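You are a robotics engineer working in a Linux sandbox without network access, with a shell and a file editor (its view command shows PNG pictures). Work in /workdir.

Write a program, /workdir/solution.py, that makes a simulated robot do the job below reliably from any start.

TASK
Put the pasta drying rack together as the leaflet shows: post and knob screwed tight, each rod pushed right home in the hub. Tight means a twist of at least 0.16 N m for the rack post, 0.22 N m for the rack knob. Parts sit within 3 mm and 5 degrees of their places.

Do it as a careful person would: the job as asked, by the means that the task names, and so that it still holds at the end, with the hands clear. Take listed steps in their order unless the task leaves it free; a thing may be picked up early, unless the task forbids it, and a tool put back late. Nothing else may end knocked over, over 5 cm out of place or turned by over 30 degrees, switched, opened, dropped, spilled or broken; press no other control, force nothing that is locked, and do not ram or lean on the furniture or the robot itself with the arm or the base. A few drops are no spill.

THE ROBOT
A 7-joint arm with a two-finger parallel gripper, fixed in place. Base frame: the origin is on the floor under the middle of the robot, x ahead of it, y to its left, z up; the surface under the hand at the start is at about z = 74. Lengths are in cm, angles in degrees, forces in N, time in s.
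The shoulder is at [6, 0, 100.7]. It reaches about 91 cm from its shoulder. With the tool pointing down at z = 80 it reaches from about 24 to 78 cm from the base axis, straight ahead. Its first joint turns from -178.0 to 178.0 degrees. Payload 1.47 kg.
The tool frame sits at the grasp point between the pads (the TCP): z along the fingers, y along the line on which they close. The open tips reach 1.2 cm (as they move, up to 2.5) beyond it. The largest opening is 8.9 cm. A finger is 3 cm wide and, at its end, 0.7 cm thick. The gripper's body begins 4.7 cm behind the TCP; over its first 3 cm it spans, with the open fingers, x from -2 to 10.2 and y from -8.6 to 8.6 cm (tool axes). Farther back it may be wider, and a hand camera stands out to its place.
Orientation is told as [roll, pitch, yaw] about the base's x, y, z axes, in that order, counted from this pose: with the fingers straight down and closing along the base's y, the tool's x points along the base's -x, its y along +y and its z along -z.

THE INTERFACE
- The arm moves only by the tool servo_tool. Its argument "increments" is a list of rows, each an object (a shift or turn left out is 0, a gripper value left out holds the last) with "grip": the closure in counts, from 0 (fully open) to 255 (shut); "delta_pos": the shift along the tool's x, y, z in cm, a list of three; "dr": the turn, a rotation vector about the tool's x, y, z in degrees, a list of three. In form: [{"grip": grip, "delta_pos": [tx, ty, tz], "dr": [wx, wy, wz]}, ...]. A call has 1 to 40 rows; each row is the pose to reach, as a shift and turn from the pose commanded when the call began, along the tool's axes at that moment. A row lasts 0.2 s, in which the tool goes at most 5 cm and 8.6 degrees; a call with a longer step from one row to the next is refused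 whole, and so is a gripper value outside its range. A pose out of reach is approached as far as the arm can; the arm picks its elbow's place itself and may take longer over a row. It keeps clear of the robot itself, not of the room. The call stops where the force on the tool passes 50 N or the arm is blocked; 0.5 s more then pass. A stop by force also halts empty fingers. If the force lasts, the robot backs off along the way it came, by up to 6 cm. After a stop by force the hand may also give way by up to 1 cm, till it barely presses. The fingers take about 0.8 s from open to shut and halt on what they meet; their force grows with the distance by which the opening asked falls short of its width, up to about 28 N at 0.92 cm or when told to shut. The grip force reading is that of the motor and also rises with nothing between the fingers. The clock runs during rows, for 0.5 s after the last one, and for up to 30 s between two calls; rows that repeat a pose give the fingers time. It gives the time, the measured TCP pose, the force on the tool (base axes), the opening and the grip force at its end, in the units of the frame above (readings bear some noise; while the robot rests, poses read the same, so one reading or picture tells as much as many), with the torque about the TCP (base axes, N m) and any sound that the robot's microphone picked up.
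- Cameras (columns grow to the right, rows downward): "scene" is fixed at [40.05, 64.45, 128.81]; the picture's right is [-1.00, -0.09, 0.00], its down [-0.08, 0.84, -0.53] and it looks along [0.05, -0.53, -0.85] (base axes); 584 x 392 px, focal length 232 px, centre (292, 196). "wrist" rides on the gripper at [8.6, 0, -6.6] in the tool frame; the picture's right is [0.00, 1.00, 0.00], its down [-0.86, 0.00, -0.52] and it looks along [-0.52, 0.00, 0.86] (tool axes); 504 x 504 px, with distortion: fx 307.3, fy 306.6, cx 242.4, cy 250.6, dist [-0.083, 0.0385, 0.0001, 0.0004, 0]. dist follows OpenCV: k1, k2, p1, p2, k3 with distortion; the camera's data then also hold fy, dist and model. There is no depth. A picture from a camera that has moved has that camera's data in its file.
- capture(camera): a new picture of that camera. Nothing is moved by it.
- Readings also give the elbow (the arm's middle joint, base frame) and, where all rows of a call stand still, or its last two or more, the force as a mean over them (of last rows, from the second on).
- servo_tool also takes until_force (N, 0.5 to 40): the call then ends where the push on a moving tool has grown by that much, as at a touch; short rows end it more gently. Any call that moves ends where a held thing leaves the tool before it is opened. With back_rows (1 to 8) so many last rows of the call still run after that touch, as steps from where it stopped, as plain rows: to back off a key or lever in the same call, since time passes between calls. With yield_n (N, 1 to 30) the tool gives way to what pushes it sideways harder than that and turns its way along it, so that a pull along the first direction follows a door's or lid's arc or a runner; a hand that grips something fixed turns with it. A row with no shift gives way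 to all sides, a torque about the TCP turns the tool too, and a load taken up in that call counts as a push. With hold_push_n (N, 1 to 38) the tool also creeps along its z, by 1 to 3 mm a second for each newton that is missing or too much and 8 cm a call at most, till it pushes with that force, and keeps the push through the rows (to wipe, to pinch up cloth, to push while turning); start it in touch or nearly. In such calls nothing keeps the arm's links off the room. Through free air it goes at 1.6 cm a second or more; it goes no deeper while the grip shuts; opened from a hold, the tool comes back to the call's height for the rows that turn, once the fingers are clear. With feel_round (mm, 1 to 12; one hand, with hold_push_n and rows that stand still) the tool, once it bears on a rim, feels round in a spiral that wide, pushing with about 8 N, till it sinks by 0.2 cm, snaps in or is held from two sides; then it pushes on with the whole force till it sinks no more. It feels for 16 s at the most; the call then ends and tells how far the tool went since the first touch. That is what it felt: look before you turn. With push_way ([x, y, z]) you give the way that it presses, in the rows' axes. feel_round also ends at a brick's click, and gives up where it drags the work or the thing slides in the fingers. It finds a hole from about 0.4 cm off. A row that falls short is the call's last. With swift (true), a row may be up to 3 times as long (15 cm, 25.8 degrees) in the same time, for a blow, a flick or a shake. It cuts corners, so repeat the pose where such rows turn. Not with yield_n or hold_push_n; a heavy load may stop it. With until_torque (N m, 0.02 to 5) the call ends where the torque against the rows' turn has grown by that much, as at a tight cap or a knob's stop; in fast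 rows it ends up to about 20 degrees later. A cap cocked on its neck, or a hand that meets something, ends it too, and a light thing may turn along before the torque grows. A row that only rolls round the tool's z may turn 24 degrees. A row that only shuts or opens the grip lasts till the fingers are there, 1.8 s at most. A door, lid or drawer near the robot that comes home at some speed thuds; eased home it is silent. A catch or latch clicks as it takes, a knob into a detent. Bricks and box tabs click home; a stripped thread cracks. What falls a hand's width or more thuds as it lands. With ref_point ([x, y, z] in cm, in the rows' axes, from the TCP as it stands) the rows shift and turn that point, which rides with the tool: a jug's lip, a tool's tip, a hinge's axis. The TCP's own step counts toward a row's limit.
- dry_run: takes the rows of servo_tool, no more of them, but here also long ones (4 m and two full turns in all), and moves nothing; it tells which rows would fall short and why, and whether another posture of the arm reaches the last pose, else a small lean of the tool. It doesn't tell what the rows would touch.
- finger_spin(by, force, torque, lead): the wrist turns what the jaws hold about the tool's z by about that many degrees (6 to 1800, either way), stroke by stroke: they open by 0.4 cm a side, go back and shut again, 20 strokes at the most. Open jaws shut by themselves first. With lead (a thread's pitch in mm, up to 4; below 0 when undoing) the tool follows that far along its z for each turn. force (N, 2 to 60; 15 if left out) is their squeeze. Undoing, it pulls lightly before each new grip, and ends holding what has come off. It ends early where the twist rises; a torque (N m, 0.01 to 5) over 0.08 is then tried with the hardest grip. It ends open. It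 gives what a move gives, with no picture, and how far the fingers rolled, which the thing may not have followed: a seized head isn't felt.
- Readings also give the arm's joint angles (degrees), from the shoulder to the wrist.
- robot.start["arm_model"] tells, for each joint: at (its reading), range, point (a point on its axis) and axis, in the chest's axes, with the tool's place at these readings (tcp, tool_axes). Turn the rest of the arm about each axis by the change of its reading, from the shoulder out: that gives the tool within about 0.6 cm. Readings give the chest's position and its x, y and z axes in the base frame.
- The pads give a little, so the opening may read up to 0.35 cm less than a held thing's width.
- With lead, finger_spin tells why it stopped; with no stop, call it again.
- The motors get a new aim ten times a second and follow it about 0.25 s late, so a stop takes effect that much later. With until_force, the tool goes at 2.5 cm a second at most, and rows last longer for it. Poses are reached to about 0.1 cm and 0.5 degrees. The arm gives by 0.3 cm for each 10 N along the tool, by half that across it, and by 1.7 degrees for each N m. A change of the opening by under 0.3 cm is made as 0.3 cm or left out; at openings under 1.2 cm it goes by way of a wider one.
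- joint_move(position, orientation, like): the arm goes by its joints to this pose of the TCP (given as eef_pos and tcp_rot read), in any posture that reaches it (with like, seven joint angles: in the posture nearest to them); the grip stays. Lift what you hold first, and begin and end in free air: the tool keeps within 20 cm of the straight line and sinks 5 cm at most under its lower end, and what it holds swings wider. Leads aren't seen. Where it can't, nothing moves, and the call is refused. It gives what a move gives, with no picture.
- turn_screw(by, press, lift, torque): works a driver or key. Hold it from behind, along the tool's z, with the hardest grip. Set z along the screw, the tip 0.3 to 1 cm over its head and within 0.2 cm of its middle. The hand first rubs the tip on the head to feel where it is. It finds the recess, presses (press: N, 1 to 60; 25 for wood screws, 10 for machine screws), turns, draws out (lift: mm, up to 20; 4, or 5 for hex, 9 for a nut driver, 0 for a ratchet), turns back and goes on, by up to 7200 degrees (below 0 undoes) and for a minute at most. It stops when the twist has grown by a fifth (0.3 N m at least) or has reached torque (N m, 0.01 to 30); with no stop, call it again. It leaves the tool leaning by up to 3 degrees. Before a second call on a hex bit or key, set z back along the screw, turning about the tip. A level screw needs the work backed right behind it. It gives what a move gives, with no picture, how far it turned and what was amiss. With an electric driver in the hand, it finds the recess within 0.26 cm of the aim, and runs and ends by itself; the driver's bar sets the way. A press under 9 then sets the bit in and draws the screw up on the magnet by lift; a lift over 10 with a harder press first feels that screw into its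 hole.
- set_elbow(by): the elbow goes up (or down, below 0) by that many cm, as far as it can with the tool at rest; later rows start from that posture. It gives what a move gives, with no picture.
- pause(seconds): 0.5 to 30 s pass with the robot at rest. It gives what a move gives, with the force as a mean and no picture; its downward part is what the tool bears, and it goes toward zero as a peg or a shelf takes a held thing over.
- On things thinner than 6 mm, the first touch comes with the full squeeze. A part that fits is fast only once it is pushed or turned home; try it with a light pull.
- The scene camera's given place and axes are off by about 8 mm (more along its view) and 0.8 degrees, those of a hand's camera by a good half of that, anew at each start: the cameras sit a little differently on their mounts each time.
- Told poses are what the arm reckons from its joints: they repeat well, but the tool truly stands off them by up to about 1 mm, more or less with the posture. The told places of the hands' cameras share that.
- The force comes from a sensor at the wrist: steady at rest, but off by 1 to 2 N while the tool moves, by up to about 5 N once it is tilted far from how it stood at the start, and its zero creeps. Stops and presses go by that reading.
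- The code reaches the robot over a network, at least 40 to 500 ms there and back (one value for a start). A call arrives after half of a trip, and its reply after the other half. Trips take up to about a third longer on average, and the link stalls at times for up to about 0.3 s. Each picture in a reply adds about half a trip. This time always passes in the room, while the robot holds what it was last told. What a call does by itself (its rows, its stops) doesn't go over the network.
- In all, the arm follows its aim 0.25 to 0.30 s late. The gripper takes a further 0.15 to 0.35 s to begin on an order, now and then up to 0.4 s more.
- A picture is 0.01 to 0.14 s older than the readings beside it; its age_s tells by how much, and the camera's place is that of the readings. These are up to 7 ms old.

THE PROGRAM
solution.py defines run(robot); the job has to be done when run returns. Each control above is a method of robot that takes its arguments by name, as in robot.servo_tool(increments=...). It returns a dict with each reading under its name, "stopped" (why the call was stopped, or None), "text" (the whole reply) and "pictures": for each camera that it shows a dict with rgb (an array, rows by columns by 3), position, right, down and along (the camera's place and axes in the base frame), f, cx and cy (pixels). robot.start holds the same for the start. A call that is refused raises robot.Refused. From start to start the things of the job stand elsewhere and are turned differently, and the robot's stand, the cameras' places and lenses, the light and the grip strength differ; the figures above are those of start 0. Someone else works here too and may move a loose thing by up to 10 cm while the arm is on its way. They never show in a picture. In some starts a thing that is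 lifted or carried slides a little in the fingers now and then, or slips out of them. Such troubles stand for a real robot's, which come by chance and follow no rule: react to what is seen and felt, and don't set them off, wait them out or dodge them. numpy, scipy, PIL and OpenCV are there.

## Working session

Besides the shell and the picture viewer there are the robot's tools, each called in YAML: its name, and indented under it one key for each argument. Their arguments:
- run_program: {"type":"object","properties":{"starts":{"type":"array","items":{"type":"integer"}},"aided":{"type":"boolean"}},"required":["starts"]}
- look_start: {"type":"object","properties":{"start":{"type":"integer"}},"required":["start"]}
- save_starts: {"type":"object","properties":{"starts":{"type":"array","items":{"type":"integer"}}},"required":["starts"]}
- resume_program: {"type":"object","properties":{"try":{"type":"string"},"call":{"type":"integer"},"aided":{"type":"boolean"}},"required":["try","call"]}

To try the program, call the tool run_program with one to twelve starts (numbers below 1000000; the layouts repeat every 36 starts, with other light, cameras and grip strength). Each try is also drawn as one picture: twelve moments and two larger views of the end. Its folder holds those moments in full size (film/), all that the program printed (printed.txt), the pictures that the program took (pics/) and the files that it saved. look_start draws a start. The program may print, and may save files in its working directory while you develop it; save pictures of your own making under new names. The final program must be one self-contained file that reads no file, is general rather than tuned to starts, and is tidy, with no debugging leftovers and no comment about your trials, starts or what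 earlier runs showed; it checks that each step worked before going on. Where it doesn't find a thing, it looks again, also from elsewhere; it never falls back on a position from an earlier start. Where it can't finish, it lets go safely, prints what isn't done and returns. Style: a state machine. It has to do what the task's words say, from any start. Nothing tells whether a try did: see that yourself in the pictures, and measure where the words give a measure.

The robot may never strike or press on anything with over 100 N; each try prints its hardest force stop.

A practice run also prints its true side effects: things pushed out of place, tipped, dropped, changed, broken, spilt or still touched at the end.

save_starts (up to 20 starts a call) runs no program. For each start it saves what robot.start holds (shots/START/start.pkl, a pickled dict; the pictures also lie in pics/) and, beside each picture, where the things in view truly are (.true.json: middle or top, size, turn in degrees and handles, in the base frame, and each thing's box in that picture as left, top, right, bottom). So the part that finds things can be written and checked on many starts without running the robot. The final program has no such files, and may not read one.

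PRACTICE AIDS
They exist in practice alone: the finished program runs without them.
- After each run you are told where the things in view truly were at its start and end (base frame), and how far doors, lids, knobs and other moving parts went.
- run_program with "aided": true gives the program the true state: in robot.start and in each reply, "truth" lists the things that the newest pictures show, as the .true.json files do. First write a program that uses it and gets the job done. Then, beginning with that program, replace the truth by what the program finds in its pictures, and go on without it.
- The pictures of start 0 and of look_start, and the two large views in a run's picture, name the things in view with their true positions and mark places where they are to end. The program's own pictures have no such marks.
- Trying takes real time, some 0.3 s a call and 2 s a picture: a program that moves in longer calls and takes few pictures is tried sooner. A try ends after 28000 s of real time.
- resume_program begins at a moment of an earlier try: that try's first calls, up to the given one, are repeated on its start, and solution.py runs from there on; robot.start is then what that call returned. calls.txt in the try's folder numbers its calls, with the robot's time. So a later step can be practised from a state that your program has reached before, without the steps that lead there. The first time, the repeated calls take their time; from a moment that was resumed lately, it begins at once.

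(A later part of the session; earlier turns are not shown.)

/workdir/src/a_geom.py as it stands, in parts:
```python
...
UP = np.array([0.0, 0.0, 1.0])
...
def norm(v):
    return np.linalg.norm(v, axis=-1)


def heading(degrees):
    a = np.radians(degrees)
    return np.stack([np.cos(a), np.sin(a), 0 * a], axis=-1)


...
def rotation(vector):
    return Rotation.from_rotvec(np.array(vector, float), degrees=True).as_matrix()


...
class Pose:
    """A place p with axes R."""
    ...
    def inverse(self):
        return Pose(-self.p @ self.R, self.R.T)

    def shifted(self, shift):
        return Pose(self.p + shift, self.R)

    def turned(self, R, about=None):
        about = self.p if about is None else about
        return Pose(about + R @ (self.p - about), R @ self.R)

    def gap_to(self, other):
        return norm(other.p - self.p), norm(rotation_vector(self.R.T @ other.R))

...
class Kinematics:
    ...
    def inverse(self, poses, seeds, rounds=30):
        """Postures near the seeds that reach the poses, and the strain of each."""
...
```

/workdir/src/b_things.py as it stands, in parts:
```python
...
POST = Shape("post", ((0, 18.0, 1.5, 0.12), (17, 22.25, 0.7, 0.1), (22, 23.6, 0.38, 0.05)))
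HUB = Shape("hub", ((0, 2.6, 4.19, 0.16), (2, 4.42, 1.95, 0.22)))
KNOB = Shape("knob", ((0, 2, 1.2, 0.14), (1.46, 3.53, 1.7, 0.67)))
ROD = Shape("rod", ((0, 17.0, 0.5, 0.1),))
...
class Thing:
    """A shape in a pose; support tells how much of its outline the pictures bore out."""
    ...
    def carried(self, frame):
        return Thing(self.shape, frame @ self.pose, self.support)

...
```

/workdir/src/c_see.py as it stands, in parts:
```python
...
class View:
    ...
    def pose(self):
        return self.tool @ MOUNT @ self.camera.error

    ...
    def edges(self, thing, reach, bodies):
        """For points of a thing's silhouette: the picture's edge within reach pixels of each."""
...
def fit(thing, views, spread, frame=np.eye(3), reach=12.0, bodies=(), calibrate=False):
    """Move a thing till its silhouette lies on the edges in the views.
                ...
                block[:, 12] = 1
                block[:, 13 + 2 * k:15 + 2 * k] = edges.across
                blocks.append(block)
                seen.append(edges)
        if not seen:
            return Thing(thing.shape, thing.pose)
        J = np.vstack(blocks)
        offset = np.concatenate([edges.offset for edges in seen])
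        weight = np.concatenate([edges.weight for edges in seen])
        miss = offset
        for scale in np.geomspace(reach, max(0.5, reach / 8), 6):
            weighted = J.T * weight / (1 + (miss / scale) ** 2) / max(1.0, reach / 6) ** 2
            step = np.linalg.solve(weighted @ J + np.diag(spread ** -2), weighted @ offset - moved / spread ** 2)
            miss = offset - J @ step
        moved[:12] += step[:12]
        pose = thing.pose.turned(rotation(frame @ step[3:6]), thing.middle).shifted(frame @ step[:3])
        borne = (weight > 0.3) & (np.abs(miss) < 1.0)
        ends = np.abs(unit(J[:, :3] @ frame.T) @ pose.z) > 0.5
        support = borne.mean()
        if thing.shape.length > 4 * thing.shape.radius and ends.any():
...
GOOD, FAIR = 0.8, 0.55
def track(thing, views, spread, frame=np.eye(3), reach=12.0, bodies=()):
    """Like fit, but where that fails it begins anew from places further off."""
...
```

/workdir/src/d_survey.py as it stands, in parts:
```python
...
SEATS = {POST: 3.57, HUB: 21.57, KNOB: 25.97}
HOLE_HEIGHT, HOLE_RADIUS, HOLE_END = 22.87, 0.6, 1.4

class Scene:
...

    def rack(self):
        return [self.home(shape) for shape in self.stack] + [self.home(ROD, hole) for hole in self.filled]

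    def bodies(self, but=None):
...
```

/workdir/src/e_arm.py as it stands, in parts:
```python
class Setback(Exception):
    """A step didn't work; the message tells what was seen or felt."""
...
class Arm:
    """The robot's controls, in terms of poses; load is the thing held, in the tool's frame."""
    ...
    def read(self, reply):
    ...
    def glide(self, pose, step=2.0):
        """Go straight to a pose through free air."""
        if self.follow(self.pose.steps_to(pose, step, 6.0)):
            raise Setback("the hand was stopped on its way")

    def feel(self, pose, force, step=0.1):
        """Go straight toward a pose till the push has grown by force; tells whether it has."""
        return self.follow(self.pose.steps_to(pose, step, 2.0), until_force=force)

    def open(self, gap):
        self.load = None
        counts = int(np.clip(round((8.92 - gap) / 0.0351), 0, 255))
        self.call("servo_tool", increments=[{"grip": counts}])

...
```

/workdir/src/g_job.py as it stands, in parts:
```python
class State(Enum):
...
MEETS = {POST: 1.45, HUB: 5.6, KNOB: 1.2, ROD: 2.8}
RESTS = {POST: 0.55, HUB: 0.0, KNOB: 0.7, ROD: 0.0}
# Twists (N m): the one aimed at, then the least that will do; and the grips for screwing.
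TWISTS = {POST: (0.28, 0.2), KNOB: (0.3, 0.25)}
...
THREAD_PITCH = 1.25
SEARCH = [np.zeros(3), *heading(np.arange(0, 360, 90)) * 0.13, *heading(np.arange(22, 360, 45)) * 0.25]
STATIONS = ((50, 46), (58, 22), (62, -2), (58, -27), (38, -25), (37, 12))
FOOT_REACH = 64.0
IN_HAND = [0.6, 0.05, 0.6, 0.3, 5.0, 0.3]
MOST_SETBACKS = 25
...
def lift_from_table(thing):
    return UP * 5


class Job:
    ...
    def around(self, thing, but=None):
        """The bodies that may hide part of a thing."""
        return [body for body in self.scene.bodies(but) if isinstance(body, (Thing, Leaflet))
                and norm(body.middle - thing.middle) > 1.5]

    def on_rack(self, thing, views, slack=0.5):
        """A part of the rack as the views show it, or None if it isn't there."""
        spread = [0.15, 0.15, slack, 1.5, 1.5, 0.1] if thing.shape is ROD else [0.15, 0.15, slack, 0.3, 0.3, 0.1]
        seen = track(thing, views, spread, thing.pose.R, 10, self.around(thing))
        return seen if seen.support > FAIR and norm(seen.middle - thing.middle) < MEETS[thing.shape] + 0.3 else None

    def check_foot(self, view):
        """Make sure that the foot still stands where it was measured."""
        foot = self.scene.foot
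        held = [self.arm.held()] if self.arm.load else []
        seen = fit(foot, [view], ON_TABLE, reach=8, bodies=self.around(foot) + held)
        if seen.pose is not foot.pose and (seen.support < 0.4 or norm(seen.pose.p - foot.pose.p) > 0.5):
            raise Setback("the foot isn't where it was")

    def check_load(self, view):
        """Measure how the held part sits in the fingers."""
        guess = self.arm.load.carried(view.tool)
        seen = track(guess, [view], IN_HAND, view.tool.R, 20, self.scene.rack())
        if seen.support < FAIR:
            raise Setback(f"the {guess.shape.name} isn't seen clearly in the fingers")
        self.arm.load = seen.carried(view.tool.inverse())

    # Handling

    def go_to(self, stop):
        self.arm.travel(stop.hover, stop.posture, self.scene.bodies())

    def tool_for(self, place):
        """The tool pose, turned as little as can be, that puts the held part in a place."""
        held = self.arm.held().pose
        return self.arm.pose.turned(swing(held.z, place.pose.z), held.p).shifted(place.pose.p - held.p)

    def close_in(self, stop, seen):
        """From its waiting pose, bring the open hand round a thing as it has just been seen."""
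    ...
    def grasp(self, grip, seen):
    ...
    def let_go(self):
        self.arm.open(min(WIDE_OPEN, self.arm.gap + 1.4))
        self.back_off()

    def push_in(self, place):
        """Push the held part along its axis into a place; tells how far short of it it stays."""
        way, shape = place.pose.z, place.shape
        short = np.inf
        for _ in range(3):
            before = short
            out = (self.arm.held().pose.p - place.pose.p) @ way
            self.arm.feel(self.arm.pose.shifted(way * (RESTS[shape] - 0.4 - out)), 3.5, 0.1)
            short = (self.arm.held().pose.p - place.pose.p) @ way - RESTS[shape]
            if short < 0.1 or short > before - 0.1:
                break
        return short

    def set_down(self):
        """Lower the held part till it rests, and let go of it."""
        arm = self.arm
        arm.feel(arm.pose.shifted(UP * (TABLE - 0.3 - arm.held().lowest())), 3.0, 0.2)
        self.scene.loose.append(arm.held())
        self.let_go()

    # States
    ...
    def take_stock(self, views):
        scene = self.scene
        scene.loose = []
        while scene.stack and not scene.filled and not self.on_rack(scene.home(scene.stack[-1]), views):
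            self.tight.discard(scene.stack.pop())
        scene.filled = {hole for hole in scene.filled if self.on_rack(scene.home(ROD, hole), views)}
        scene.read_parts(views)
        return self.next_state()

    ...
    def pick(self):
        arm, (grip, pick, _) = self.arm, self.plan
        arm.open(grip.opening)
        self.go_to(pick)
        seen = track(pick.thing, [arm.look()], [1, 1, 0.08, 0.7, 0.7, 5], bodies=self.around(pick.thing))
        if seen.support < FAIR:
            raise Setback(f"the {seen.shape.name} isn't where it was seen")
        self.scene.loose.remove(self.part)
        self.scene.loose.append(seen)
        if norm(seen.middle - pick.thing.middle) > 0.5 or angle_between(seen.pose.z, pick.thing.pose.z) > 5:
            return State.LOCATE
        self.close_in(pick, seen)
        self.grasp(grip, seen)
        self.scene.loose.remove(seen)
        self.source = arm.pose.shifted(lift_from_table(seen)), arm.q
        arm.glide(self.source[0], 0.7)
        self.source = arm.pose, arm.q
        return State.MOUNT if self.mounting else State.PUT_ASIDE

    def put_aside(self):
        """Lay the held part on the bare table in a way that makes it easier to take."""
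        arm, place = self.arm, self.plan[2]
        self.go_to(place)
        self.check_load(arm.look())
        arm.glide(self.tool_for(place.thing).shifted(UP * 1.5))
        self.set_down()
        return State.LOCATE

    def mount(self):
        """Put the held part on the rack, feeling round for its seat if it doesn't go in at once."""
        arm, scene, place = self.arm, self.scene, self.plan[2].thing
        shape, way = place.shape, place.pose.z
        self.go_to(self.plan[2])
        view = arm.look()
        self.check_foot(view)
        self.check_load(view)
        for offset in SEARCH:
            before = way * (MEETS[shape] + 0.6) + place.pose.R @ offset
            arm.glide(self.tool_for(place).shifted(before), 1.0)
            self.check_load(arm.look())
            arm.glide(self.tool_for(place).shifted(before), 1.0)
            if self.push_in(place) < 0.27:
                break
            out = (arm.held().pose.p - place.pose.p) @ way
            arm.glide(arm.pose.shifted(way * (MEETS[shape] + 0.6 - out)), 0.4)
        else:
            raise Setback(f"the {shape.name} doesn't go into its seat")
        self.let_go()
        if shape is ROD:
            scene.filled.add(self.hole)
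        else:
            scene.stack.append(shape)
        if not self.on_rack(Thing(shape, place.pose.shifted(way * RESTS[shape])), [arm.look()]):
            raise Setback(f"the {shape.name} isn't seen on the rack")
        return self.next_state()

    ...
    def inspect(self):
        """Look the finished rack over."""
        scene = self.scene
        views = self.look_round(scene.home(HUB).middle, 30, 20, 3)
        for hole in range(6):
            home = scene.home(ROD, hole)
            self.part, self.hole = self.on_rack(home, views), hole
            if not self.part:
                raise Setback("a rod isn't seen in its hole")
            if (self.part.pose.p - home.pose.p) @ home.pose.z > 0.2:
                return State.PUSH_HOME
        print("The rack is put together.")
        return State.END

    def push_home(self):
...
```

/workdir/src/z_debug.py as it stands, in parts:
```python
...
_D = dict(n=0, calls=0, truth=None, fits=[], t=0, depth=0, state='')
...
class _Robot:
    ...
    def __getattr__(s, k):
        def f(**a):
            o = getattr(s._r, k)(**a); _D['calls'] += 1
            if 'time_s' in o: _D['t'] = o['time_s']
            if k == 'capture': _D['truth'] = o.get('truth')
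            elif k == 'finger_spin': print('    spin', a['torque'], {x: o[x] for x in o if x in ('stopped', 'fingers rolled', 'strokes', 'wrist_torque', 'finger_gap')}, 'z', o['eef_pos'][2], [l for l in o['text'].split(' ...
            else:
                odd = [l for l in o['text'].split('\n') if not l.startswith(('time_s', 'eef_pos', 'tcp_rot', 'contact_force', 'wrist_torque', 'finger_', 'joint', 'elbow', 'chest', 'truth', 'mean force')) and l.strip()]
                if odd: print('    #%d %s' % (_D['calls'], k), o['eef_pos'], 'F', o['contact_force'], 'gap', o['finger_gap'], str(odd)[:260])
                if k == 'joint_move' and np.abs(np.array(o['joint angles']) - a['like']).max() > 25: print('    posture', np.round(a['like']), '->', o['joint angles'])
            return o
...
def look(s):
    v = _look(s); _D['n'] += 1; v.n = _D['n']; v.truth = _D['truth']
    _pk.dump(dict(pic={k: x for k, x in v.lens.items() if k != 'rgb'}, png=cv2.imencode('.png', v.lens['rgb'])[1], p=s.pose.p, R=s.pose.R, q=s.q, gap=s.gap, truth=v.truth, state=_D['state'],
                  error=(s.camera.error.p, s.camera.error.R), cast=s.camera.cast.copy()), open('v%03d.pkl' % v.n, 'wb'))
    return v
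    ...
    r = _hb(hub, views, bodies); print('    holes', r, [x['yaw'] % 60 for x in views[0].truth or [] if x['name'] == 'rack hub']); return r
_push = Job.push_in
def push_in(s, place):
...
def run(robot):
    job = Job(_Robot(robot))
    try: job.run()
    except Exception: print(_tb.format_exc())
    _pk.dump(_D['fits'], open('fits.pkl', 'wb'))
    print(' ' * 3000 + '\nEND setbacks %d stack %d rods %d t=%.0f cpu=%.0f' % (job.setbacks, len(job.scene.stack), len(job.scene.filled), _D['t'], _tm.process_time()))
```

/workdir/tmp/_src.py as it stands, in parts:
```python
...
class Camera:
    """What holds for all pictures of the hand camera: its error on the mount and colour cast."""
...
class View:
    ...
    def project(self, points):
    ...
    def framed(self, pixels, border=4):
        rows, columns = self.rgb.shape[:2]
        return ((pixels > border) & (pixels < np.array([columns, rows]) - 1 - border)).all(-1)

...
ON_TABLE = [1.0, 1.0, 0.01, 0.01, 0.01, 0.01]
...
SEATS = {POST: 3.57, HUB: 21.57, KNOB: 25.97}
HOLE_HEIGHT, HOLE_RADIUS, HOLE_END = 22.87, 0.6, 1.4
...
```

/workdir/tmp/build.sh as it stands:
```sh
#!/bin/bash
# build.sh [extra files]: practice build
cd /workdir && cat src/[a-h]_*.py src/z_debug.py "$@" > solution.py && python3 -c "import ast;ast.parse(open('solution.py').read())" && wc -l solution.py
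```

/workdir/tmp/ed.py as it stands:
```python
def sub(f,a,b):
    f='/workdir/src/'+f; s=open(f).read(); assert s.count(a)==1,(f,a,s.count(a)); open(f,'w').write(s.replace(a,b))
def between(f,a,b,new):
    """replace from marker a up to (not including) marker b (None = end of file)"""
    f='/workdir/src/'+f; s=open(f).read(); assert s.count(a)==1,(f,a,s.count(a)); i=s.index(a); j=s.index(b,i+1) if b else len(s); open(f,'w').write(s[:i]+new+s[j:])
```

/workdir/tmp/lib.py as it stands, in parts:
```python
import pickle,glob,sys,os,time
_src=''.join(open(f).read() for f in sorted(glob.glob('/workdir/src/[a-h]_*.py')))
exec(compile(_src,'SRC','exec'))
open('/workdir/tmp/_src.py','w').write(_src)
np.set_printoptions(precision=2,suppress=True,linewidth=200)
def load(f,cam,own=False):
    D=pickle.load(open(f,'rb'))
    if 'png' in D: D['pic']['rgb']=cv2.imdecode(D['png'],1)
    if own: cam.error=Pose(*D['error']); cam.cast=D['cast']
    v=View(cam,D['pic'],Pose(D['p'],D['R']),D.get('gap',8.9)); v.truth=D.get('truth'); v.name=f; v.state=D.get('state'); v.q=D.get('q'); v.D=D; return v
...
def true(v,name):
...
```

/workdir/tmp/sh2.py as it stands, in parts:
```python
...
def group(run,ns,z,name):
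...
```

```bash
cd /workdir; python3 - <<'EOF'
exec(open('/workdir/tmp/ed.py').read())
sub('c_see.py',"weight = np.concatenate([edges.weight for edges in seen])","weight = np.concatenate([edges.weight for edges in seen])\n        share = np.concatenate([[min(1, 25 / len(edges.weight))] * len(edges.weight) for edges in seen])")
sub('c_see.py',"weighted = J.T * weight / (1","weighted = J.T * weight * share / (1")
between('g_job.py','    def check_load(self','    # Handling','''    def check_load(self, view):
        """Measure how the held part sits in the fingers."""
        guess, rack = self.arm.load.carried(view.tool), self.scene.rack()
        seen = fit(guess, [view], AS_GRIPPED, view.tool.R, 6, rack)
        if seen.support < 0.9:
            slid = track(guess, [view], SLID, view.tool.R, 20, rack)
            seen = slid if slid.support > seen.support + 0.05 else seen
        if seen.support < FAIR:
            raise Setback(f"the {guess.shape.name} isn't seen clearly in the fingers")
        self.arm.load = seen.carried(view.tool.inverse())

''')
sub('g_job.py',"IN_HAND = [0.6, 0.05, 0.6, 0.3, 5.0, 0.3]","AS_GRIPPED = [0.08, 0.03, 0.06, 0.2, 0.6, 0.2]\nSLID = [0.6, 0.04, 0.6, 0.3, 6.0, 0.3]")
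sub('g_job.py',"""        self.close_in(pick, seen)
        self.grasp(grip, seen)
        self.scene.loose.remove(seen)
        self.source = arm.pose.shifted(lift_from_table(seen)), arm.q
        arm.glide(self.source[0], 0.7)
        self.source = arm.pose, arm.q
""","""        self.close_in(pick, seen)
        if fit(seen, [arm.look()], [0.1, 0.1, 0.05, 0.5, 0.5, 1], reach=8, bodies=self.around(seen)).support < FAIR:
            raise Setback(f"the {seen.shape.name} isn't seen between the fingers")
        self.grasp(grip, seen)
        self.scene.loose.remove(seen)
        self.source = arm.pose.shifted(lift_from_table(seen)), arm.q
        arm.glide(self.source[0], 0.7)
        self.source = arm.pose, arm.q
        self.check_load(arm.look())
""")
sub('g_job.py',"""            self.check_load(arm.look())
            arm.glide(self.tool_for(place).shifted(before), 1.0)
            if self.push_in(place) < 0.27:
""","""            view = arm.look()
            self.check_foot(view)
            self.check_load(view)
            arm.glide(self.tool_for(place).shifted(before), 1.0)
            if self.push_in(place) < min(0.6, (MEETS[shape] - RESTS[shape]) / 2):
""")
sub('z_debug.py',"print(' ' * 3000 + '\\nEND","print(' ' * 3000 + '\\nEND")
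sub('z_debug.py',"""            o = getattr(s._r, k)(**a); _D['calls'] += 1
""","""            try: o = getattr(s._r, k)(**a)
            except s.Refused as e: print('    REFUSED', k, np.round(a.get('like', 0)), str(e)[:80]); raise
            _D['calls'] += 1
            if k == 'joint_move': print('      jm', np.round(o['joint angles']).astype(int), np.round(o['eef_pos']))
""")
sub('z_debug.py',"_push = Job.push_in","""_sw = Arm.swing_to
def swing_to(s, pose, q):
    r = _sw(s, pose, q)
    if not (q[1] > -35 and q[5] > 5): print('      sv', q.round().astype(int), '->', s.q.round().astype(int), s.pose.p.round(), 'gap %.1f %.1f' % s.pose.gap_to(pose))
    return r
Arm.swing_to = swing_to
_push = Job.push_in""")
EOF
cat > tmp/sm.py <<'EOF'
# sm.py run [-v]: compact summary of logs
import sys,glob,re
run=sys.argv[1]; 
for d in sorted(glob.glob(f'/workdir/runs/{run}_start*'),key=lambda d:int(d.split('start')[1])):
    L=open(d+'/printed.txt').read().split('\n'); out=[]; st=''
    for i,l in enumerate(L):
        m=re.match(r'([A-Z_]+) call (\d+)',l)
        if m: st=m.group(1)[:6]+m.group(2)
        if re.match(r'[A-Z_]+: ',l): out.append(f'  [{st}] '+l.split(': ',1)[1][:110])
        elif l.startswith(('Traceback','Not done')) or 'Error' in l: out.append('  '+l[:150])
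        elif 'REFUSED' in l or l.startswith('    posture'): out.append(f'  [{st}]'+l[3:120])
        elif 'plan aside' in l or st.startswith(('PUSH_H','DRAW')) and m: out.append(f'  [{st}] '+l.strip()[:75])
        elif 'pushed' in l and float(l.split()[-1])>.25: out.append(f'  [{st}] '+l.strip())
        elif 'load moved' in l:
            v=[float(x) for x in re.findall(r'-?\d+\.\d*',l)]
            if max(map(abs,v[:3]))>.4 or v[3]>3: out.append(f'  [{st}] '+l.strip())
        elif l.startswith('    spin') and 'None' not in l and 'rose to the torque' not in l: out.append(f'  [{st}] '+l.strip()[:170])
        elif '-s' in sys.argv and re.search(r' s0\.[0-6]\d ',l): out.append(f'  [{st}] '+l.strip()[:110])
    o2=[]
    for l in out:
        if o2 and o2[-1][0].split(']')[-1][:14]==l.split(']')[-1][:14] and 'pushed' in l: o2[-1][1]+=1
        else: o2.append([l,1])
    print(d.split('/')[-1],[l for l in L if l.startswith('END')],'DONE' if any('is put together' in l for l in L) else '')
    for l,n in o2: print(l+(f' x{n}' if n>1 else ''))
EOF
cat > tmp/x.py <<'EOF'
MOST_SETBACKS = 6
EOF
tmp/build.sh tmp/x.py
```

```text
1565 solution.py
```

run_program:
  starts: [20,1,7,8]
  aided: true

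```text
start 20: the program ran to its end; ended at 816 s after 291 calls; force stops 0; side effects: none; picture: runs/019_start20/film.png
truly, at the start (base frame, cm): marble foot middle [45.8, 11.7, 76.5], turned -160.0 degrees; rack hub middle [47.0, -16.8, 76.9], turned -108.0 degrees; drying rod middle [38.4, 54.0, 76.6], turned 102.0 degrees; drying rod middle [39.2, 50.1, 76.6], turned 102.0 degrees; drying rod middle [40.0, 46.2, 76.6], turned 102.0 degrees; drying rod middle [40.8, 42.3, 76.6], turned 102.0 degrees; drying rod middle [41.6, 38.4, 76.6], turned 102.0 degrees; drying rod middle [42.4, 34.4, 76.6], turned 102.0 degrees; rack post middle [58.0, -16.3, 76.2], turned 46.0 degrees; rack knob middle [39.7, -26.5, 76.7], turned 146.0 degrees; rod board middle [40.4, 44.3, 75.3], turned -78.0 degrees
truly, at the end (base frame, cm): marble foot middle [45.8, 11.8, 76.5], turned -160.0 degrees; rack hub middle [45.8, 11.8, 97.8], turned -8.0 degrees; drying rod middle [42.2, 21.0, 96.6], turned -149.0 degrees; drying rod middle [52.0, 19.6, 96.6], turned 150.0 degrees; drying rod middle [36.0, 13.2, 96.6], turned -90.0 degrees; drying rod middle [55.6, 10.3, 96.6], turned 90.0 degrees; drying rod middle [39.8, 3.9, 96.6], turned -30.0 degrees; drying rod middle [49.5, 2.6, 96.6], turned 30.0 degrees; rack post middle [45.8, 11.8, 89.4], turned 73.0 degrees; rack knob middle [45.8, 11.8, 101.8], turned -169.0 degrees
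                                                                                                                                                                                                                                                                                                                                                                                                                                                                                                                                                                                                                                                                                                                                                                                                                                                                                                                                                                                                                                                                                                                                                                                                                                                                                                                                                                                                                                                                                                                                                                                                                                                                                                                                                                                                                                                                                                                                                                                                                                                                                                                                                                                                                                                                                                                                                                                                                                                                                                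                                                        
END setbacks 0 stack 3 rods 6 t=816 cpu=22

start 1: the program ran to its end; ended at 895 s after 299 calls; force stops 0; side effects: none; picture: runs/019_start1/film.png
truly, at the start (base frame, cm): marble foot middle [44.7, 4.0, 76.5], turned -46.0 degrees; rack hub middle [48.3, -16.4, 77.1], turned 66.0 degrees; drying rod middle [51.3, 45.4, 76.6], turned 58.0 degrees; drying rod middle [49.2, 42.0, 76.6], turned 58.0 degrees; drying rod middle [47.0, 38.7, 76.6], turned 58.0 degrees; drying rod middle [44.9, 35.3, 76.6], turned 58.0 degrees; drying rod middle [42.8, 31.9, 76.6], turned 58.0 degrees; drying rod middle [40.6, 28.5, 76.6], turned 58.0 degrees; rack post middle [65.4, -8.6, 75.5], turned -46.0 degrees; rack knob middle [35.3, -18.9, 76.7], turned -29.0 degrees; hub board middle [48.0, -20.0, 75.9], turned -90.0 degrees
truly, at the end (base frame, cm): marble foot middle [44.7, 4.0, 76.5], turned -46.0 degrees; rack hub middle [44.7, 4.0, 97.8], turned 82.0 degrees; drying rod middle [46.0, 13.8, 96.6], turned -178.0 degrees; drying rod middle [36.9, 10.1, 96.6], turned -120.0 degrees; drying rod middle [53.9, 7.7, 96.6], turned 121.0 degrees; drying rod middle [35.5, 0.5, 96.7], turned -59.0 degrees; drying rod middle [52.5, -2.2, 96.6], turned 60.0 degrees; drying rod middle [43.3, -5.8, 96.6], turned 0.0 degrees; rack post middle [44.7, 4.0, 89.4], turned -56.0 degrees; rack knob middle [44.7, 4.0, 101.8], turned -10.0 degrees
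                                                                                                                                                                                                                                                                                                                                                                                                                                                                                                                                                                                                                                                                                                                                                                                                                                                                                                                                                                                                                                                                                                                                                                                                                                                                                                                                                                                                                                                                                                                                                                                                                                                                                                                                                                                                                                                                                                                                                                                                                                                                                                                                                                                                                                                                                                                                                                                                                                                                                                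                                                        
END setbacks 1 stack 3 rods 6 t=894 cpu=26

start 7: the program ran to its end; ended at 935 s after 353 calls; force stops 0; side effects: none; picture: runs/019_start7/film.png
truly, at the start (base frame, cm): marble foot middle [59.5, 16.1, 76.5], turned 85.0 degrees; rack hub middle [55.2, -17.5, 77.1], turned -30.0 degrees; drying rod middle [48.8, 55.3, 76.6], turned 116.0 degrees; drying rod middle [50.6, 51.7, 76.6], turned 116.0 degrees; drying rod middle [52.4, 48.1, 76.6], turned 116.0 degrees; drying rod middle [54.1, 44.5, 76.6], turned 116.0 degrees; drying rod middle [55.9, 41.0, 76.6], turned 116.0 degrees; drying rod middle [57.7, 37.4, 76.6], turned 116.0 degrees; rack post middle [71.4, -14.0, 75.5], turned -7.0 degrees; rack knob middle [43.2, -13.7, 75.8], turned -109.0 degrees; rod board middle [53.2, 46.4, 75.3], turned -64.0 degrees
truly, at the end (base frame, cm): marble foot middle [59.5, 16.1, 76.5], turned 85.0 degrees; rack hub middle [59.5, 16.1, 97.8], turned -8.0 degrees; drying rod middle [56.0, 25.3, 96.6], turned -150.0 degrees; drying rod middle [65.8, 23.7, 96.7], turned 152.0 degrees; drying rod middle [49.7, 17.4, 96.6], turned -89.0 degrees; drying rod middle [69.4, 14.5, 96.7], turned 83.0 degrees; drying rod middle [53.3, 8.4, 96.6], turned -31.0 degrees; drying rod middle [63.0, 6.8, 96.6], turned 29.0 degrees; rack post middle [59.5, 16.1, 89.4], turned 169.0 degrees; rack knob middle [59.5, 16.1, 101.8], turned -71.0 degrees
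                                                                                                                                                                                                                                                                                                                                                                                                                                                                                                                                                                                                                                                                                                                                                                                                                                                                                                                                                                                                                                                                                                                                                                                                                                                                                                                                                                                                                                                                                                                                                                                                                                                                                                                                                                                                                                                                                                                                                                                                                                                                                                                                                                                                                                                                                                                                                                                                                                                                                                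                                                        
END setbacks 0 stack 3 rods 6 t=934 cpu=31

start 8: the program ran to its end; ended at 744 s after 281 calls; force stops 0; side effects: none; picture: runs/019_start8/film.png
truly, at the start (base frame, cm): marble foot middle [59.2, 15.4, 76.5], turned 37.0 degrees; rack hub middle [57.0, -14.4, 77.1], turned 35.0 degrees; drying rod middle [59.7, 56.1, 76.6], turned 65.0 degrees; drying rod middle [58.0, 52.4, 76.6], turned 65.0 degrees; drying rod middle [56.3, 48.8, 76.6], turned 65.0 degrees; drying rod middle [54.6, 45.2, 76.6], turned 65.0 degrees; drying rod middle [52.9, 41.6, 76.6], turned 65.0 degrees; drying rod middle [51.2, 38.0, 76.6], turned 65.0 degrees; rack post middle [76.3, -13.9, 75.5], turned 0.0 degrees; rack knob middle [41.3, -20.3, 75.6], turned -64.0 degrees
truly, at the end (base frame, cm): marble foot middle [59.2, 15.4, 76.5], turned 37.0 degrees; rack hub middle [59.3, 15.4, 97.8], turned 59.0 degrees; drying rod middle [54.4, 24.0, 96.6], turned -142.0 degrees; drying rod middle [64.3, 23.9, 96.6], turned 158.0 degrees; drying rod middle [49.3, 15.7, 96.6], turned -90.0 degrees; drying rod middle [69.2, 15.4, 96.7], turned 93.0 degrees; drying rod middle [54.2, 6.8, 96.6], turned -22.0 degrees; drying rod middle [64.2, 6.8, 96.6], turned 38.0 degrees; rack post middle [59.2, 15.4, 89.4], turned 116.0 degrees; rack knob middle [59.2, 15.4, 101.8], turned -119.0 degrees
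                                                                                                                                                                                                                                                                                                                                                                                                                                                                                                                                                                                                                                                                                                                                                                                                                                                                                                                                                                                                                                                                                                                                                                                                                                                                                                                                                                                                                                                                                                                                                                                                                                                                                                                                                                                                                                                                                                                                                                                                                                                                                                                                                                                                                                                                                                                                                                                                                                                                                                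                                                        
END setbacks 0 stack 3 rods 6 t=744 cpu=26
```

```bash
cd /workdir; python3 tmp/sm.py 019 -s
```

```text
019_start1 ['END setbacks 1 stack 3 rods 6 t=894 cpu=26'] DONE
  [PICK89] fit knob v33 s0.04 [ 35.32 -18.96  76.57] tilt 0.1 az 164.2 err [-4.28  4.04 -0.13] tilt 0
  [PICK89] the knob isn't seen between the fingers
019_start7 ['END setbacks 0 stack 3 rods 6 t=934 cpu=31'] DONE
  [MOUNT37] REFUSED joint_move [ -3.  41.  -0.  69.  45. 104.  54.] it found no way there; nothing moved
  [MOUNT73] pushed hub short 0.33
  [LOCATE86] plan aside grip [1.64 0.   0.96] lean 115 open 5.0 cost 1.2 1.7 0.1 [ -78  
  [LOCATE112] plan aside grip [1.29 0.   1.8 ] lean 90 open 5.0 cost 0.3 0.9 0.1 [ -5  -6
  [MOUNT148] REFUSED joint_move [ -6.   3.  -8. 126. -31.  53.  83.] it found no way there; nothing moved
  [MOUNT148] fit foot v49 s0.00 [59.52 15.97 76.5 ] tilt 0.0 az 29.9 err [ 0.02 -0.13  0.  ] tilt 0
  [MOUNT148] load moved [-0.07  0.    0.15] 3.4 deg
  [MOUNT148] fit foot v50 s0.00 [59.52 15.97 76.5 ] tilt 0.0 az 29.9 err [ 0.02 -0.13  0.  ] tilt 0
  [MOUNT148] pushed knob short 0.66
  [MOUNT148] fit foot v51 s0.00 [59.52 15.97 76.5 ] tilt 0.0 az 29.9 err [ 0.02 -0.13  0.  ] tilt 0
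  [MOUNT148] pushed knob short 0.64
  [MOUNT148] fit foot v52 s0.00 [59.52 15.97 76.5 ] tilt 0.0 az 29.9 err [ 0.02 -0.13  0.  ] tilt 0
  [MOUNT148] track knob v53 s0.57 [ 59.43  15.96 102.47] tilt 0.0 az 33.3 err [-0.07 -0.14 -0.13] tilt 0
019_start8 ['END setbacks 0 stack 3 rods 6 t=744 cpu=26'] DONE
  [MOUNT36] REFUSED joint_move [ -2.   8.   0. 131.  94.  53.  45.] it found no way there; nothing moved
  [PICK88] fit knob v33 s0.68 [ 41.39 -20.29  75.54] tilt 75.2 az 178.8 err [ 0.09  0.01 -0.06] tilt 75
  [MOUNT96] fit foot v35 s0.00 [59.22 15.47 76.51] tilt 0.0 az -59.9 err [0.02 0.07 0.01] tilt 0
  [MOUNT96] fit foot v36 s0.00 [59.22 15.47 76.51] tilt 0.0 az -59.9 err [0.02 0.07 0.01] tilt 0
019_start20 ['END setbacks 0 stack 3 rods 6 t=816 cpu=22'] DONE
  [MOUNT70] pushed hub short 1.22 x3
```

```bash
cd /workdir; cp solution.py tmp/sol_019.py
grep -A22 "MOUNT call 70" runs/019_start20/printed.txt | cut -c1-135; grep -A28 "MOUNT call 148" runs/019_start7/printed.txt | cut -c1-135; grep -h -A14 "^INSPECT" runs/019_start8/printed.txt | cut -c1-120
```

```text
MOUNT call 70 t=240 cpu=14
      jm [ 11 -10   5  99   1  91   1] [ 46.  12. 114.]
      jm [ 16 -12   1 109   0  83   1] [ 46.  12. 109.]
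    fit foot v26 s1.00 [45.9  11.76 76.5 ] tilt 0.0 az -156.0 err [ 0.1  -0.04  0.  ] tilt 0
    fit hub v26 s0.85 [ 46.08  11.67 106.29] tilt 0.1 az 91.7 err [ 0.08 -0.03 -0.01] tilt 0 yaw -8
    track hub v26 s0.87 [ 46.1   11.67 106.31] tilt 0.4 az 34.1 err [ 0.1  -0.03  0.01] tilt 0 yaw -8
      load moved [ 0.02  0.01 -0.03] 0.1 deg
    fit foot v27 s0.99 [45.89 11.71 76.5 ] tilt 0.0 az -155.8 err [ 0.09 -0.09  0.  ] tilt 0
    fit hub v27 s0.83 [ 45.89  11.68 104.07] tilt 0.1 az 83.1 err [ 0.09 -0.02  0.07] tilt 0 yaw -8
    track hub v27 s0.83 [ 45.9   11.68 104.08] tilt 0.2 az 46.4 err [ 0.1  -0.02  0.08] tilt 0 yaw -8
      load moved [ 0.    0.01 -0.01] 0.0 deg
    #78 servo_tool [45.82, 11.75, 102.46] F [-0.2, -1.2, -0.2] gap 3.72 ["stopped in row 8: the force on the tool changed by as much as
    #79 servo_tool [45.83, 11.73, 102.12] F [-0.3, -0.9, -0.7] gap 3.72 ["stopped in row 7: the force on the tool changed by as much as
    #80 servo_tool [45.82, 11.77, 102.03] F [-0.9, -1.0, -1.0] gap 3.72 ["stopped in row 4: the force on the tool changed by as much as
    pushed hub short 1.22
    fit foot v28 s1.00 [45.9  11.69 76.5 ] tilt 0.0 az -155.5 err [ 0.1  -0.11  0.  ] tilt 0
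    fit hub v28 s0.86 [ 46.09  11.64 104.  ] tilt 0.1 az 68.3 err [ 0.09 -0.06  0.  ] tilt 0 yaw -8
    track hub v28 s0.86 [ 46.1   11.65 104.01] tilt 0.4 az 34.4 err [ 0.1  -0.05  0.01] tilt 0 yaw -8
      load moved [ 0.    0.   -0.01] 0.0 deg
    #85 servo_tool [45.85, 11.72, 104.77] F [-1.0, -0.6, -0.1] gap 3.72 ["stopped in row 25: the force on the tool changed by as much a
    #86 servo_tool [45.85, 11.71, 104.73] F [-1.2, -0.3, -0.8] gap 3.72 ["stopped in row 4: the force on the tool changed by as much as
    pushed hub short 3.92
    fit foot v29 s0.97 [45.9  11.67 76.5 ] tilt 0.0 az -155.7 err [ 0.1  -0.13  0.  ] tilt 0
MOUNT call 148 t=389 cpu=22
    REFUSED joint_move [ -6.   3.  -8. 126. -31.  53.  83.] it found no way there; nothing moved
      jm [  0  -1 -14 122 -29  60  80] [ 49. -19.  96.]
      jm [ -9  27   1  75  59 105  68] [ 60.  14. 112.]
      jm [ -9  28   1  81  58 101  63] [ 60.  14. 107.]
    fit foot v49 s0.00 [59.52 15.97 76.5 ] tilt 0.0 az 29.9 err [ 0.02 -0.13  0.  ] tilt 0
    fit knob v49 s0.73 [ 59.57  15.97 105.82] tilt 0.0 az 4.4 err [-0.03  0.07  0.02] tilt 1
    track knob v49 s0.80 [ 59.56  16.   105.82] tilt 3.2 az -74.3 err [-0.04  0.1   0.02] tilt 1
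      load moved [-0.07  0.    0.15] 3.4 deg
    fit foot v50 s0.00 [59.52 15.97 76.5 ] tilt 0.0 az 29.9 err [ 0.02 -0.13  0.  ] tilt 0
    fit knob v50 s0.85 [ 59.46  15.97 103.63] tilt 0.4 az 20.9 err [-0.04  0.07  0.03] tilt 2
    track knob v50 s0.85 [ 59.47  15.95 103.62] tilt 0.7 az -37.9 err [-0.03  0.05  0.02] tilt 2
      load moved [-0.  0.  0.] 0.0 deg
    #157 servo_tool [60.01, 14.31, 104.04] F [-0.3, -0.8, -0.6] gap 3.32 ["stopped in row 8: the force on the tool changed by as much a
    #158 servo_tool [60.01, 14.3, 104.04] F [0.1, -0.8, -0.6] gap 3.32 ["stopped in row 4: the force on the tool changed by as much as 
    pushed knob short 0.66
    fit foot v51 s0.00 [59.52 15.97 76.5 ] tilt 0.0 az 29.9 err [ 0.02 -0.13  0.  ] tilt 0
    fit knob v51 s0.83 [ 59.62  16.03 103.5 ] tilt 0.3 az 98.8 err [-0.08  0.03  0.  ] tilt 3
    track knob v51 s0.83 [ 59.62  16.02 103.5 ] tilt 0.1 az 82.5 err [-0.08  0.02  0.  ] tilt 3
      load moved [-0.  0. -0.] 0.0 deg
    #163 servo_tool [60.14, 14.35, 104.02] F [0.6, -0.3, -0.8] gap 3.32 ["stopped in row 9: the force on the tool changed by as much as
    #164 servo_tool [60.11, 14.31, 104.02] F [0.7, -0.4, -1.1] gap 3.32 ["stopped in row 4: the force on the tool changed by as much as
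    pushed knob short 0.64
    fit foot v52 s0.00 [59.52 15.97 76.5 ] tilt 0.0 az 29.9 err [ 0.02 -0.13  0.  ] tilt 0
    fit knob v52 s0.83 [ 59.51  16.1  103.53] tilt 0.4 az 11.5 err [ 0.01 -0.   -0.07] tilt 2
    track knob v52 s0.83 [ 59.52  16.08 103.53] tilt 0.8 az -44.7 err [ 0.02 -0.02 -0.07] tilt 2
      load moved [-0.  0.  0.] 0.1 deg
    #169 servo_tool [59.94, 14.51, 103.49] F [0.3, -0.4, -0.7] gap 3.32 ["stopped in row 13: the force on the tool changed by as much a
    #170 servo_tool [59.94, 14.51, 103.5] F [0.5, -0.5, -0.9] gap 3.32 ["stopped in row 4: the force on the tool changed by as much as 
INSPECT call 273 t=733 cpu=25
      jm [ -1  20  -4  60  22 102  83] [ 60.   5. 116.]
      jm [14 13  3 67 -1 90  0] [ 59.  16. 119.]
      jm [ 34  21   4  60 -22 103 -83] [ 55.  25. 116.]
    track rod v93 s0.92 [68.93 15.55 96.79] tilt 91.2 az 0.7 err [-0.27  0.15  0.09] tilt 91 yaw 93
    track rod v93 s0.97 [64.22 23.92 96.72] tilt 92.2 az 59.6 err [-0.08  0.02  0.12] tilt 92 yaw 158
    track rod v93 s0.84 [54.48 23.9  96.78] tilt 91.4 az 119.5 err [ 0.08 -0.1   0.18] tilt 92 yaw -142
    track rod v93 s0.95 [49.44 15.72 96.72] tilt 92.2 az 178.3 err [0.14 0.02 0.12] tilt 92 yaw -90
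    track rod v93 s0.94 [54.25  6.96 96.67] tilt 92.4 az -120.0 err [0.05 0.16 0.07] tilt 92 yaw -22
    track rod v93 s0.98 [64.1   7.01 96.68] tilt 92.2 az -60.1 err [-0.1   0.21  0.08] tilt 92 yaw 38
The rack is put together.
                                                                                                                        
END setbacks 0 stack 3 rods 6 t=744 cpu=26
```

View /workdir/runs/019_start7/film.png

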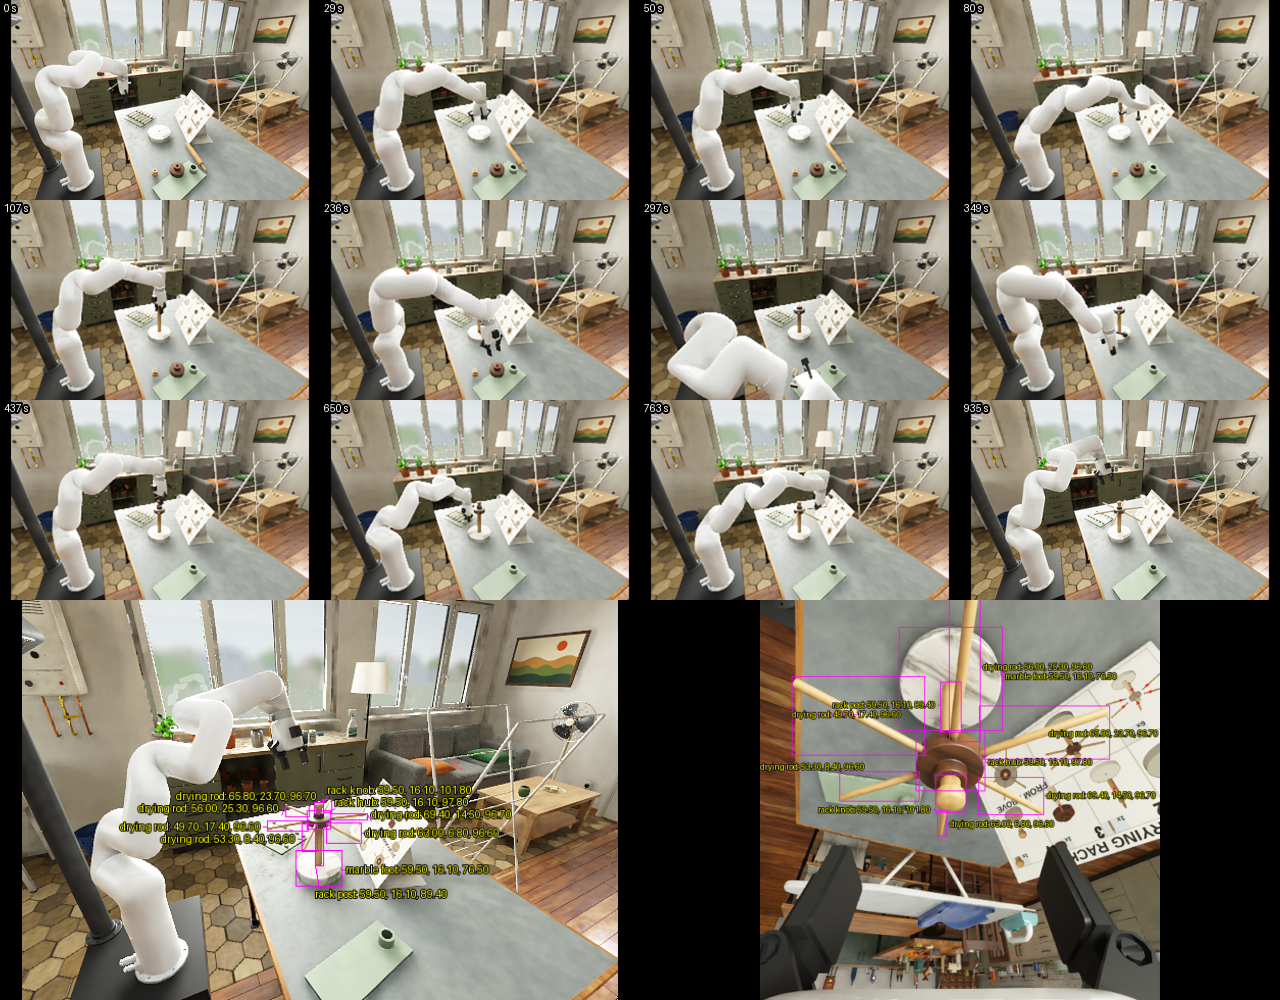

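```bash
cd /workdir; cat > tmp/r1.py <<'EOF'
exec(open('/workdir/tmp/lib.py').read())
for run in sys.argv[1:]:
    F=pickle.load(open(f'runs/{run}/fits.pkl','rb'))
    fs=[f for f in F if f[1]=='INSPECT'][-6:]
    vs=[load(f'runs/{run}/v{n:03d}.pkl',Camera(),True) for n in fs[0][2]]
    hub=np.array([x for v in vs for x in true(v,'hub')][0]['centre'])
    out=[]
    for f in fs:
        home=Thing(ROD,Pose(*f[3][1:])); c=home.pose.p-home.pose.z*HOLE_END
        rack=[Thing(s,Pose(c+UP*(SEATS[s]-HOLE_HEIGHT))) for s in (POST,HUB,KNOB)]
        hang=Thing(ROD,home.pose.turned(rotation(home.pose.y*-2.1),home.pose([0,0,1.4])).shifted(-.0*UP))
        tr=min([np.array(x['centre']) for v in vs for x in true(v,'drying rod')],key=lambda p:norm(p-home.middle))
        a=fit(hang,vs,[.03,.15,.5,1.5,.2,.1],home.pose.R,10,rack)
        n=[int(v.framed(v.project(hang.pose([0,0,17])))) for v in vs]
        out.append('%.2f/%.2f/%.2f z%.2f %s'%(norm((tr-hub)[:2])-9.9,(f[4][1]-home.pose.p)@home.pose.z,(a.pose.p-home.pose.p)@home.pose.z,a.middle[2],''.join(map(str,n))))
    print(run,' | '.join(out))
EOF
python3 tmp/r1.py 019_start{1,7,8,20}; python3 tmp/ov.py 019_start8 3 420 91::wn 92::wn 93::wn
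```

```text
019_start1 0.02/-0.01/0.01 z96.61 111 | -0.01/-0.02/-0.02 z96.60 101 | 0.00/-0.05/-0.04 z96.61 110 | -0.06/-0.09/-0.06 z96.62 111 | -0.00/-0.07/0.00 z96.61 011 | 0.06/0.05/0.05 z96.61 111
019_start7 0.13/-0.01/0.07 z96.62 111 | -0.03/-0.08/-0.06 z96.62 111 | -0.06/-0.14/-0.03 z96.61 110 | -0.01/-0.03/0.00 z96.62 111 | -0.01/-0.03/0.01 z96.61 111 | 0.04/-0.13/-0.05 z96.61 011
019_start8 0.00/-0.19/-0.06 z96.63 101 | -0.04/-0.07/-0.05 z96.62 111 | -0.00/-0.22/-0.05 z96.62 110 | 0.10/-0.10/-0.08 z96.63 111 | 0.10/-0.03/-0.03 z96.62 111 | -0.00/-0.13/-0.08 z96.61 011
019_start20 0.01/-0.13/-0.11 z96.62 111 | 0.06/-0.06/-0.05 z96.61 111 | -0.02/0.03/0.03 z96.61 101 | -0.00/-0.04/-0.00 z96.62 110 | 0.02/-0.03/-0.02 z96.61 111 | 0.02/-0.27/-0.12 z96.61 011
```

View /workdir/tmp/a.png

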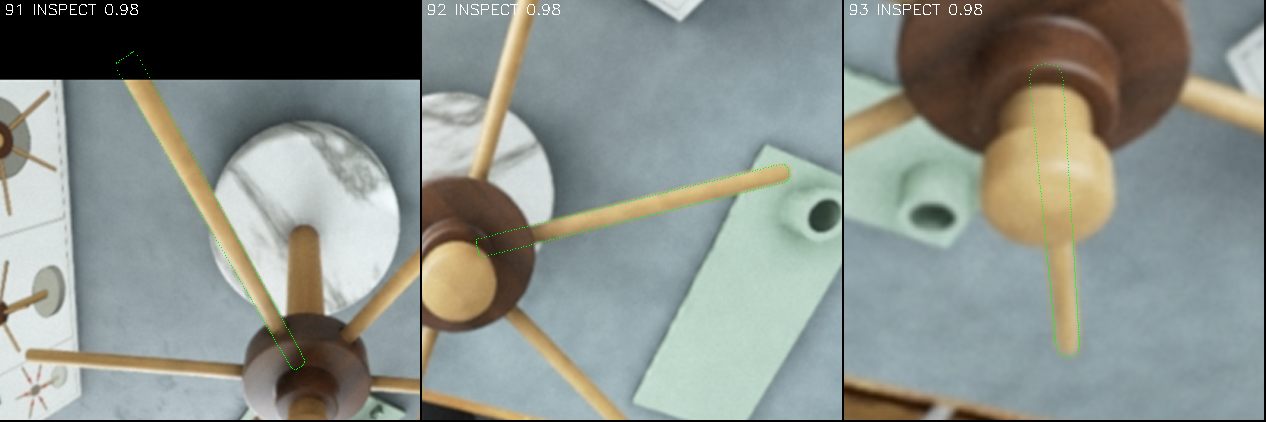

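```bash
cd /workdir; python3 - <<'EOF'
exec(open('/workdir/tmp/ed.py').read())
sub('d_survey.py',"""    def rack(self):
        return [self.home(shape) for shape in self.stack] + [self.home(ROD, hole) for hole in self.filled]
""","""    def hanging(self, hole):
        \"\"\"A rod in its hole, drooping as the play lets it.\"\"\"
        pose = self.home(ROD, hole).pose
        return Thing(ROD, pose.turned(rotation(-DROOP * pose.y), pose([0, 0, 1.4])))

    def rack(self):
        return [self.home(shape) for shape in self.stack] + [self.hanging(hole) for hole in self.filled]
""")
sub('d_survey.py',"HOLE_HEIGHT, HOLE_RADIUS, HOLE_END = 22.87, 0.6, 1.4","HOLE_HEIGHT, HOLE_RADIUS, HOLE_END, DROOP = 22.87, 0.6, 1.4, 2.1")
sub('g_job.py',"if self.on_rack(scene.home(ROD, hole), views)}","if self.on_rack(scene.hanging(hole), views)}")
between('g_job.py','    def check_foot(self','    def check_load','''    def check_rack(self, view):
        """Make sure that the rack, as far as it shows, still stands where it was measured."""
        held = [self.arm.held()] if self.arm.load else []
        parts = [self.scene.foot, *(self.scene.home(shape) for shape in self.scene.stack if shape is not KNOB)]
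        fits = [fit(part, [view], ON_TABLE, reach=10, bodies=self.around(part) + held) for part in parts]
        stayed = [seen.support > 0.4 and norm(seen.pose.p - part.pose.p) < 0.5
                  for part, seen in zip(parts, fits) if seen.pose is not part.pose]
        if stayed and not any(stayed):
            raise Setback("the rack isn't where it was")

''')
s=open('/workdir/src/g_job.py').read().replace('check_foot','check_rack'); open('/workdir/src/g_job.py','w').write(s)
between('g_job.py','    def push_in(self','    def set_down','''    def push_in(self, place):
        """Push the held part along its axis into a place; tells how far short of it it stays."""
        arm, way, shape = self.arm, place.pose.z, place.shape

        def short():
            return (arm.held().pose.p - place.pose.p) @ way - RESTS[shape]

        for _ in range(6):
            before = short()
            arm.feel(arm.pose.shifted(-way * (before + 0.4)), PUSHES[shape], 0.1)
            if short() < 0.1 or short() > before - 0.06:
                break
        return short()

''')
between('g_job.py','        for offset in SEARCH:','        self.let_go()\n        if shape is ROD','''        entry, highest = min(MEETS[shape] - RESTS[shape], 1.2), 0
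        for offset in SEARCH:
            before = way * (MEETS[shape] + 0.6) + place.pose.R @ offset
            arm.glide(self.tool_for(place).shifted(before), 1.0)
            view = arm.look()
            self.check_rack(view)
            self.check_load(view)
            arm.glide(self.tool_for(place).shifted(before), 1.0)
            short = self.push_in(place)
            highest = max(highest, short)
            if short < 0.25 * entry or short < min(0.6 * entry, highest - 0.6 * entry):
                break
            arm.glide(arm.pose.shifted(way * (MEETS[shape] + 0.6 - RESTS[shape] - short)), 0.4)
        else:
            raise Setback(f"the {shape.name} doesn't go into its seat")
''')
sub('g_job.py',"SEARCH = [np.zeros(3), *heading(np.arange(0, 360, 90)) * 0.13, *heading(np.arange(22, 360, 45)) * 0.25]",
"SEARCH = [np.zeros(3), *heading(np.arange(0, 360, 90)) * 0.13, np.zeros(3), *heading(np.arange(22, 360, 45)) * 0.25]")
sub('g_job.py',"# Twists (N m)","PUSHES = {POST: 4.0, HUB: 6.5, KNOB: 3.5, ROD: 3.5}\n# Twists (N m)")
between('g_job.py','        for hole in range(6):\n            home = scene.home(ROD, hole)','        print("The rack is put','''        for hole in range(6):
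            home = scene.hanging(hole)
            self.part, self.hole = self.on_rack(home, views), hole
            if not self.part:
                raise Setback("a rod isn't seen in its hole")
            if norm(self.part.pose.p - home.pose.p) < 0.6:
                self.part = fit(home, views, [0.03, 0.15, 0.5, 1.5, 0.2, 0.1], home.pose.R, 10, self.around(home))
            if (self.part.pose.p - home.pose.p) @ home.pose.z > 0.15:
                return State.PUSH_HOME
''')
sub('z_debug.py',"if odd: print('    #%d %s' % (_D['calls'], k), o['eef_pos'], 'F', o['contact_force'], 'gap', o['finger_gap'], str(odd)[:260])","if odd: print('    #%d' % _D['calls'], o['eef_pos'], 'F', o['contact_force'], 'gap', o['finger_gap'], str(odd).replace('the force on the tool changed by as much as was asked', 'touch').split('; the commanded')[0][:200], [l for l in odd if 'sound' in l or 'heard' in l] or '')")
EOF
sed -i 's/if seen.support < 0.9:/if seen.support < 0.85:/' src/g_job.py
sed -i "s/elif '-s' in sys.argv and re.search(r' s0\\\\.\[0-6\]\\\\d ',l)/elif '-s' in sys.argv and re.search(r' s0\\\\.[0-6]\\\\d ',l) and ' s0.00' not in l/" tmp/sm.py; tmp/build.sh tmp/x.py
```

```text
1578 solution.py
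```

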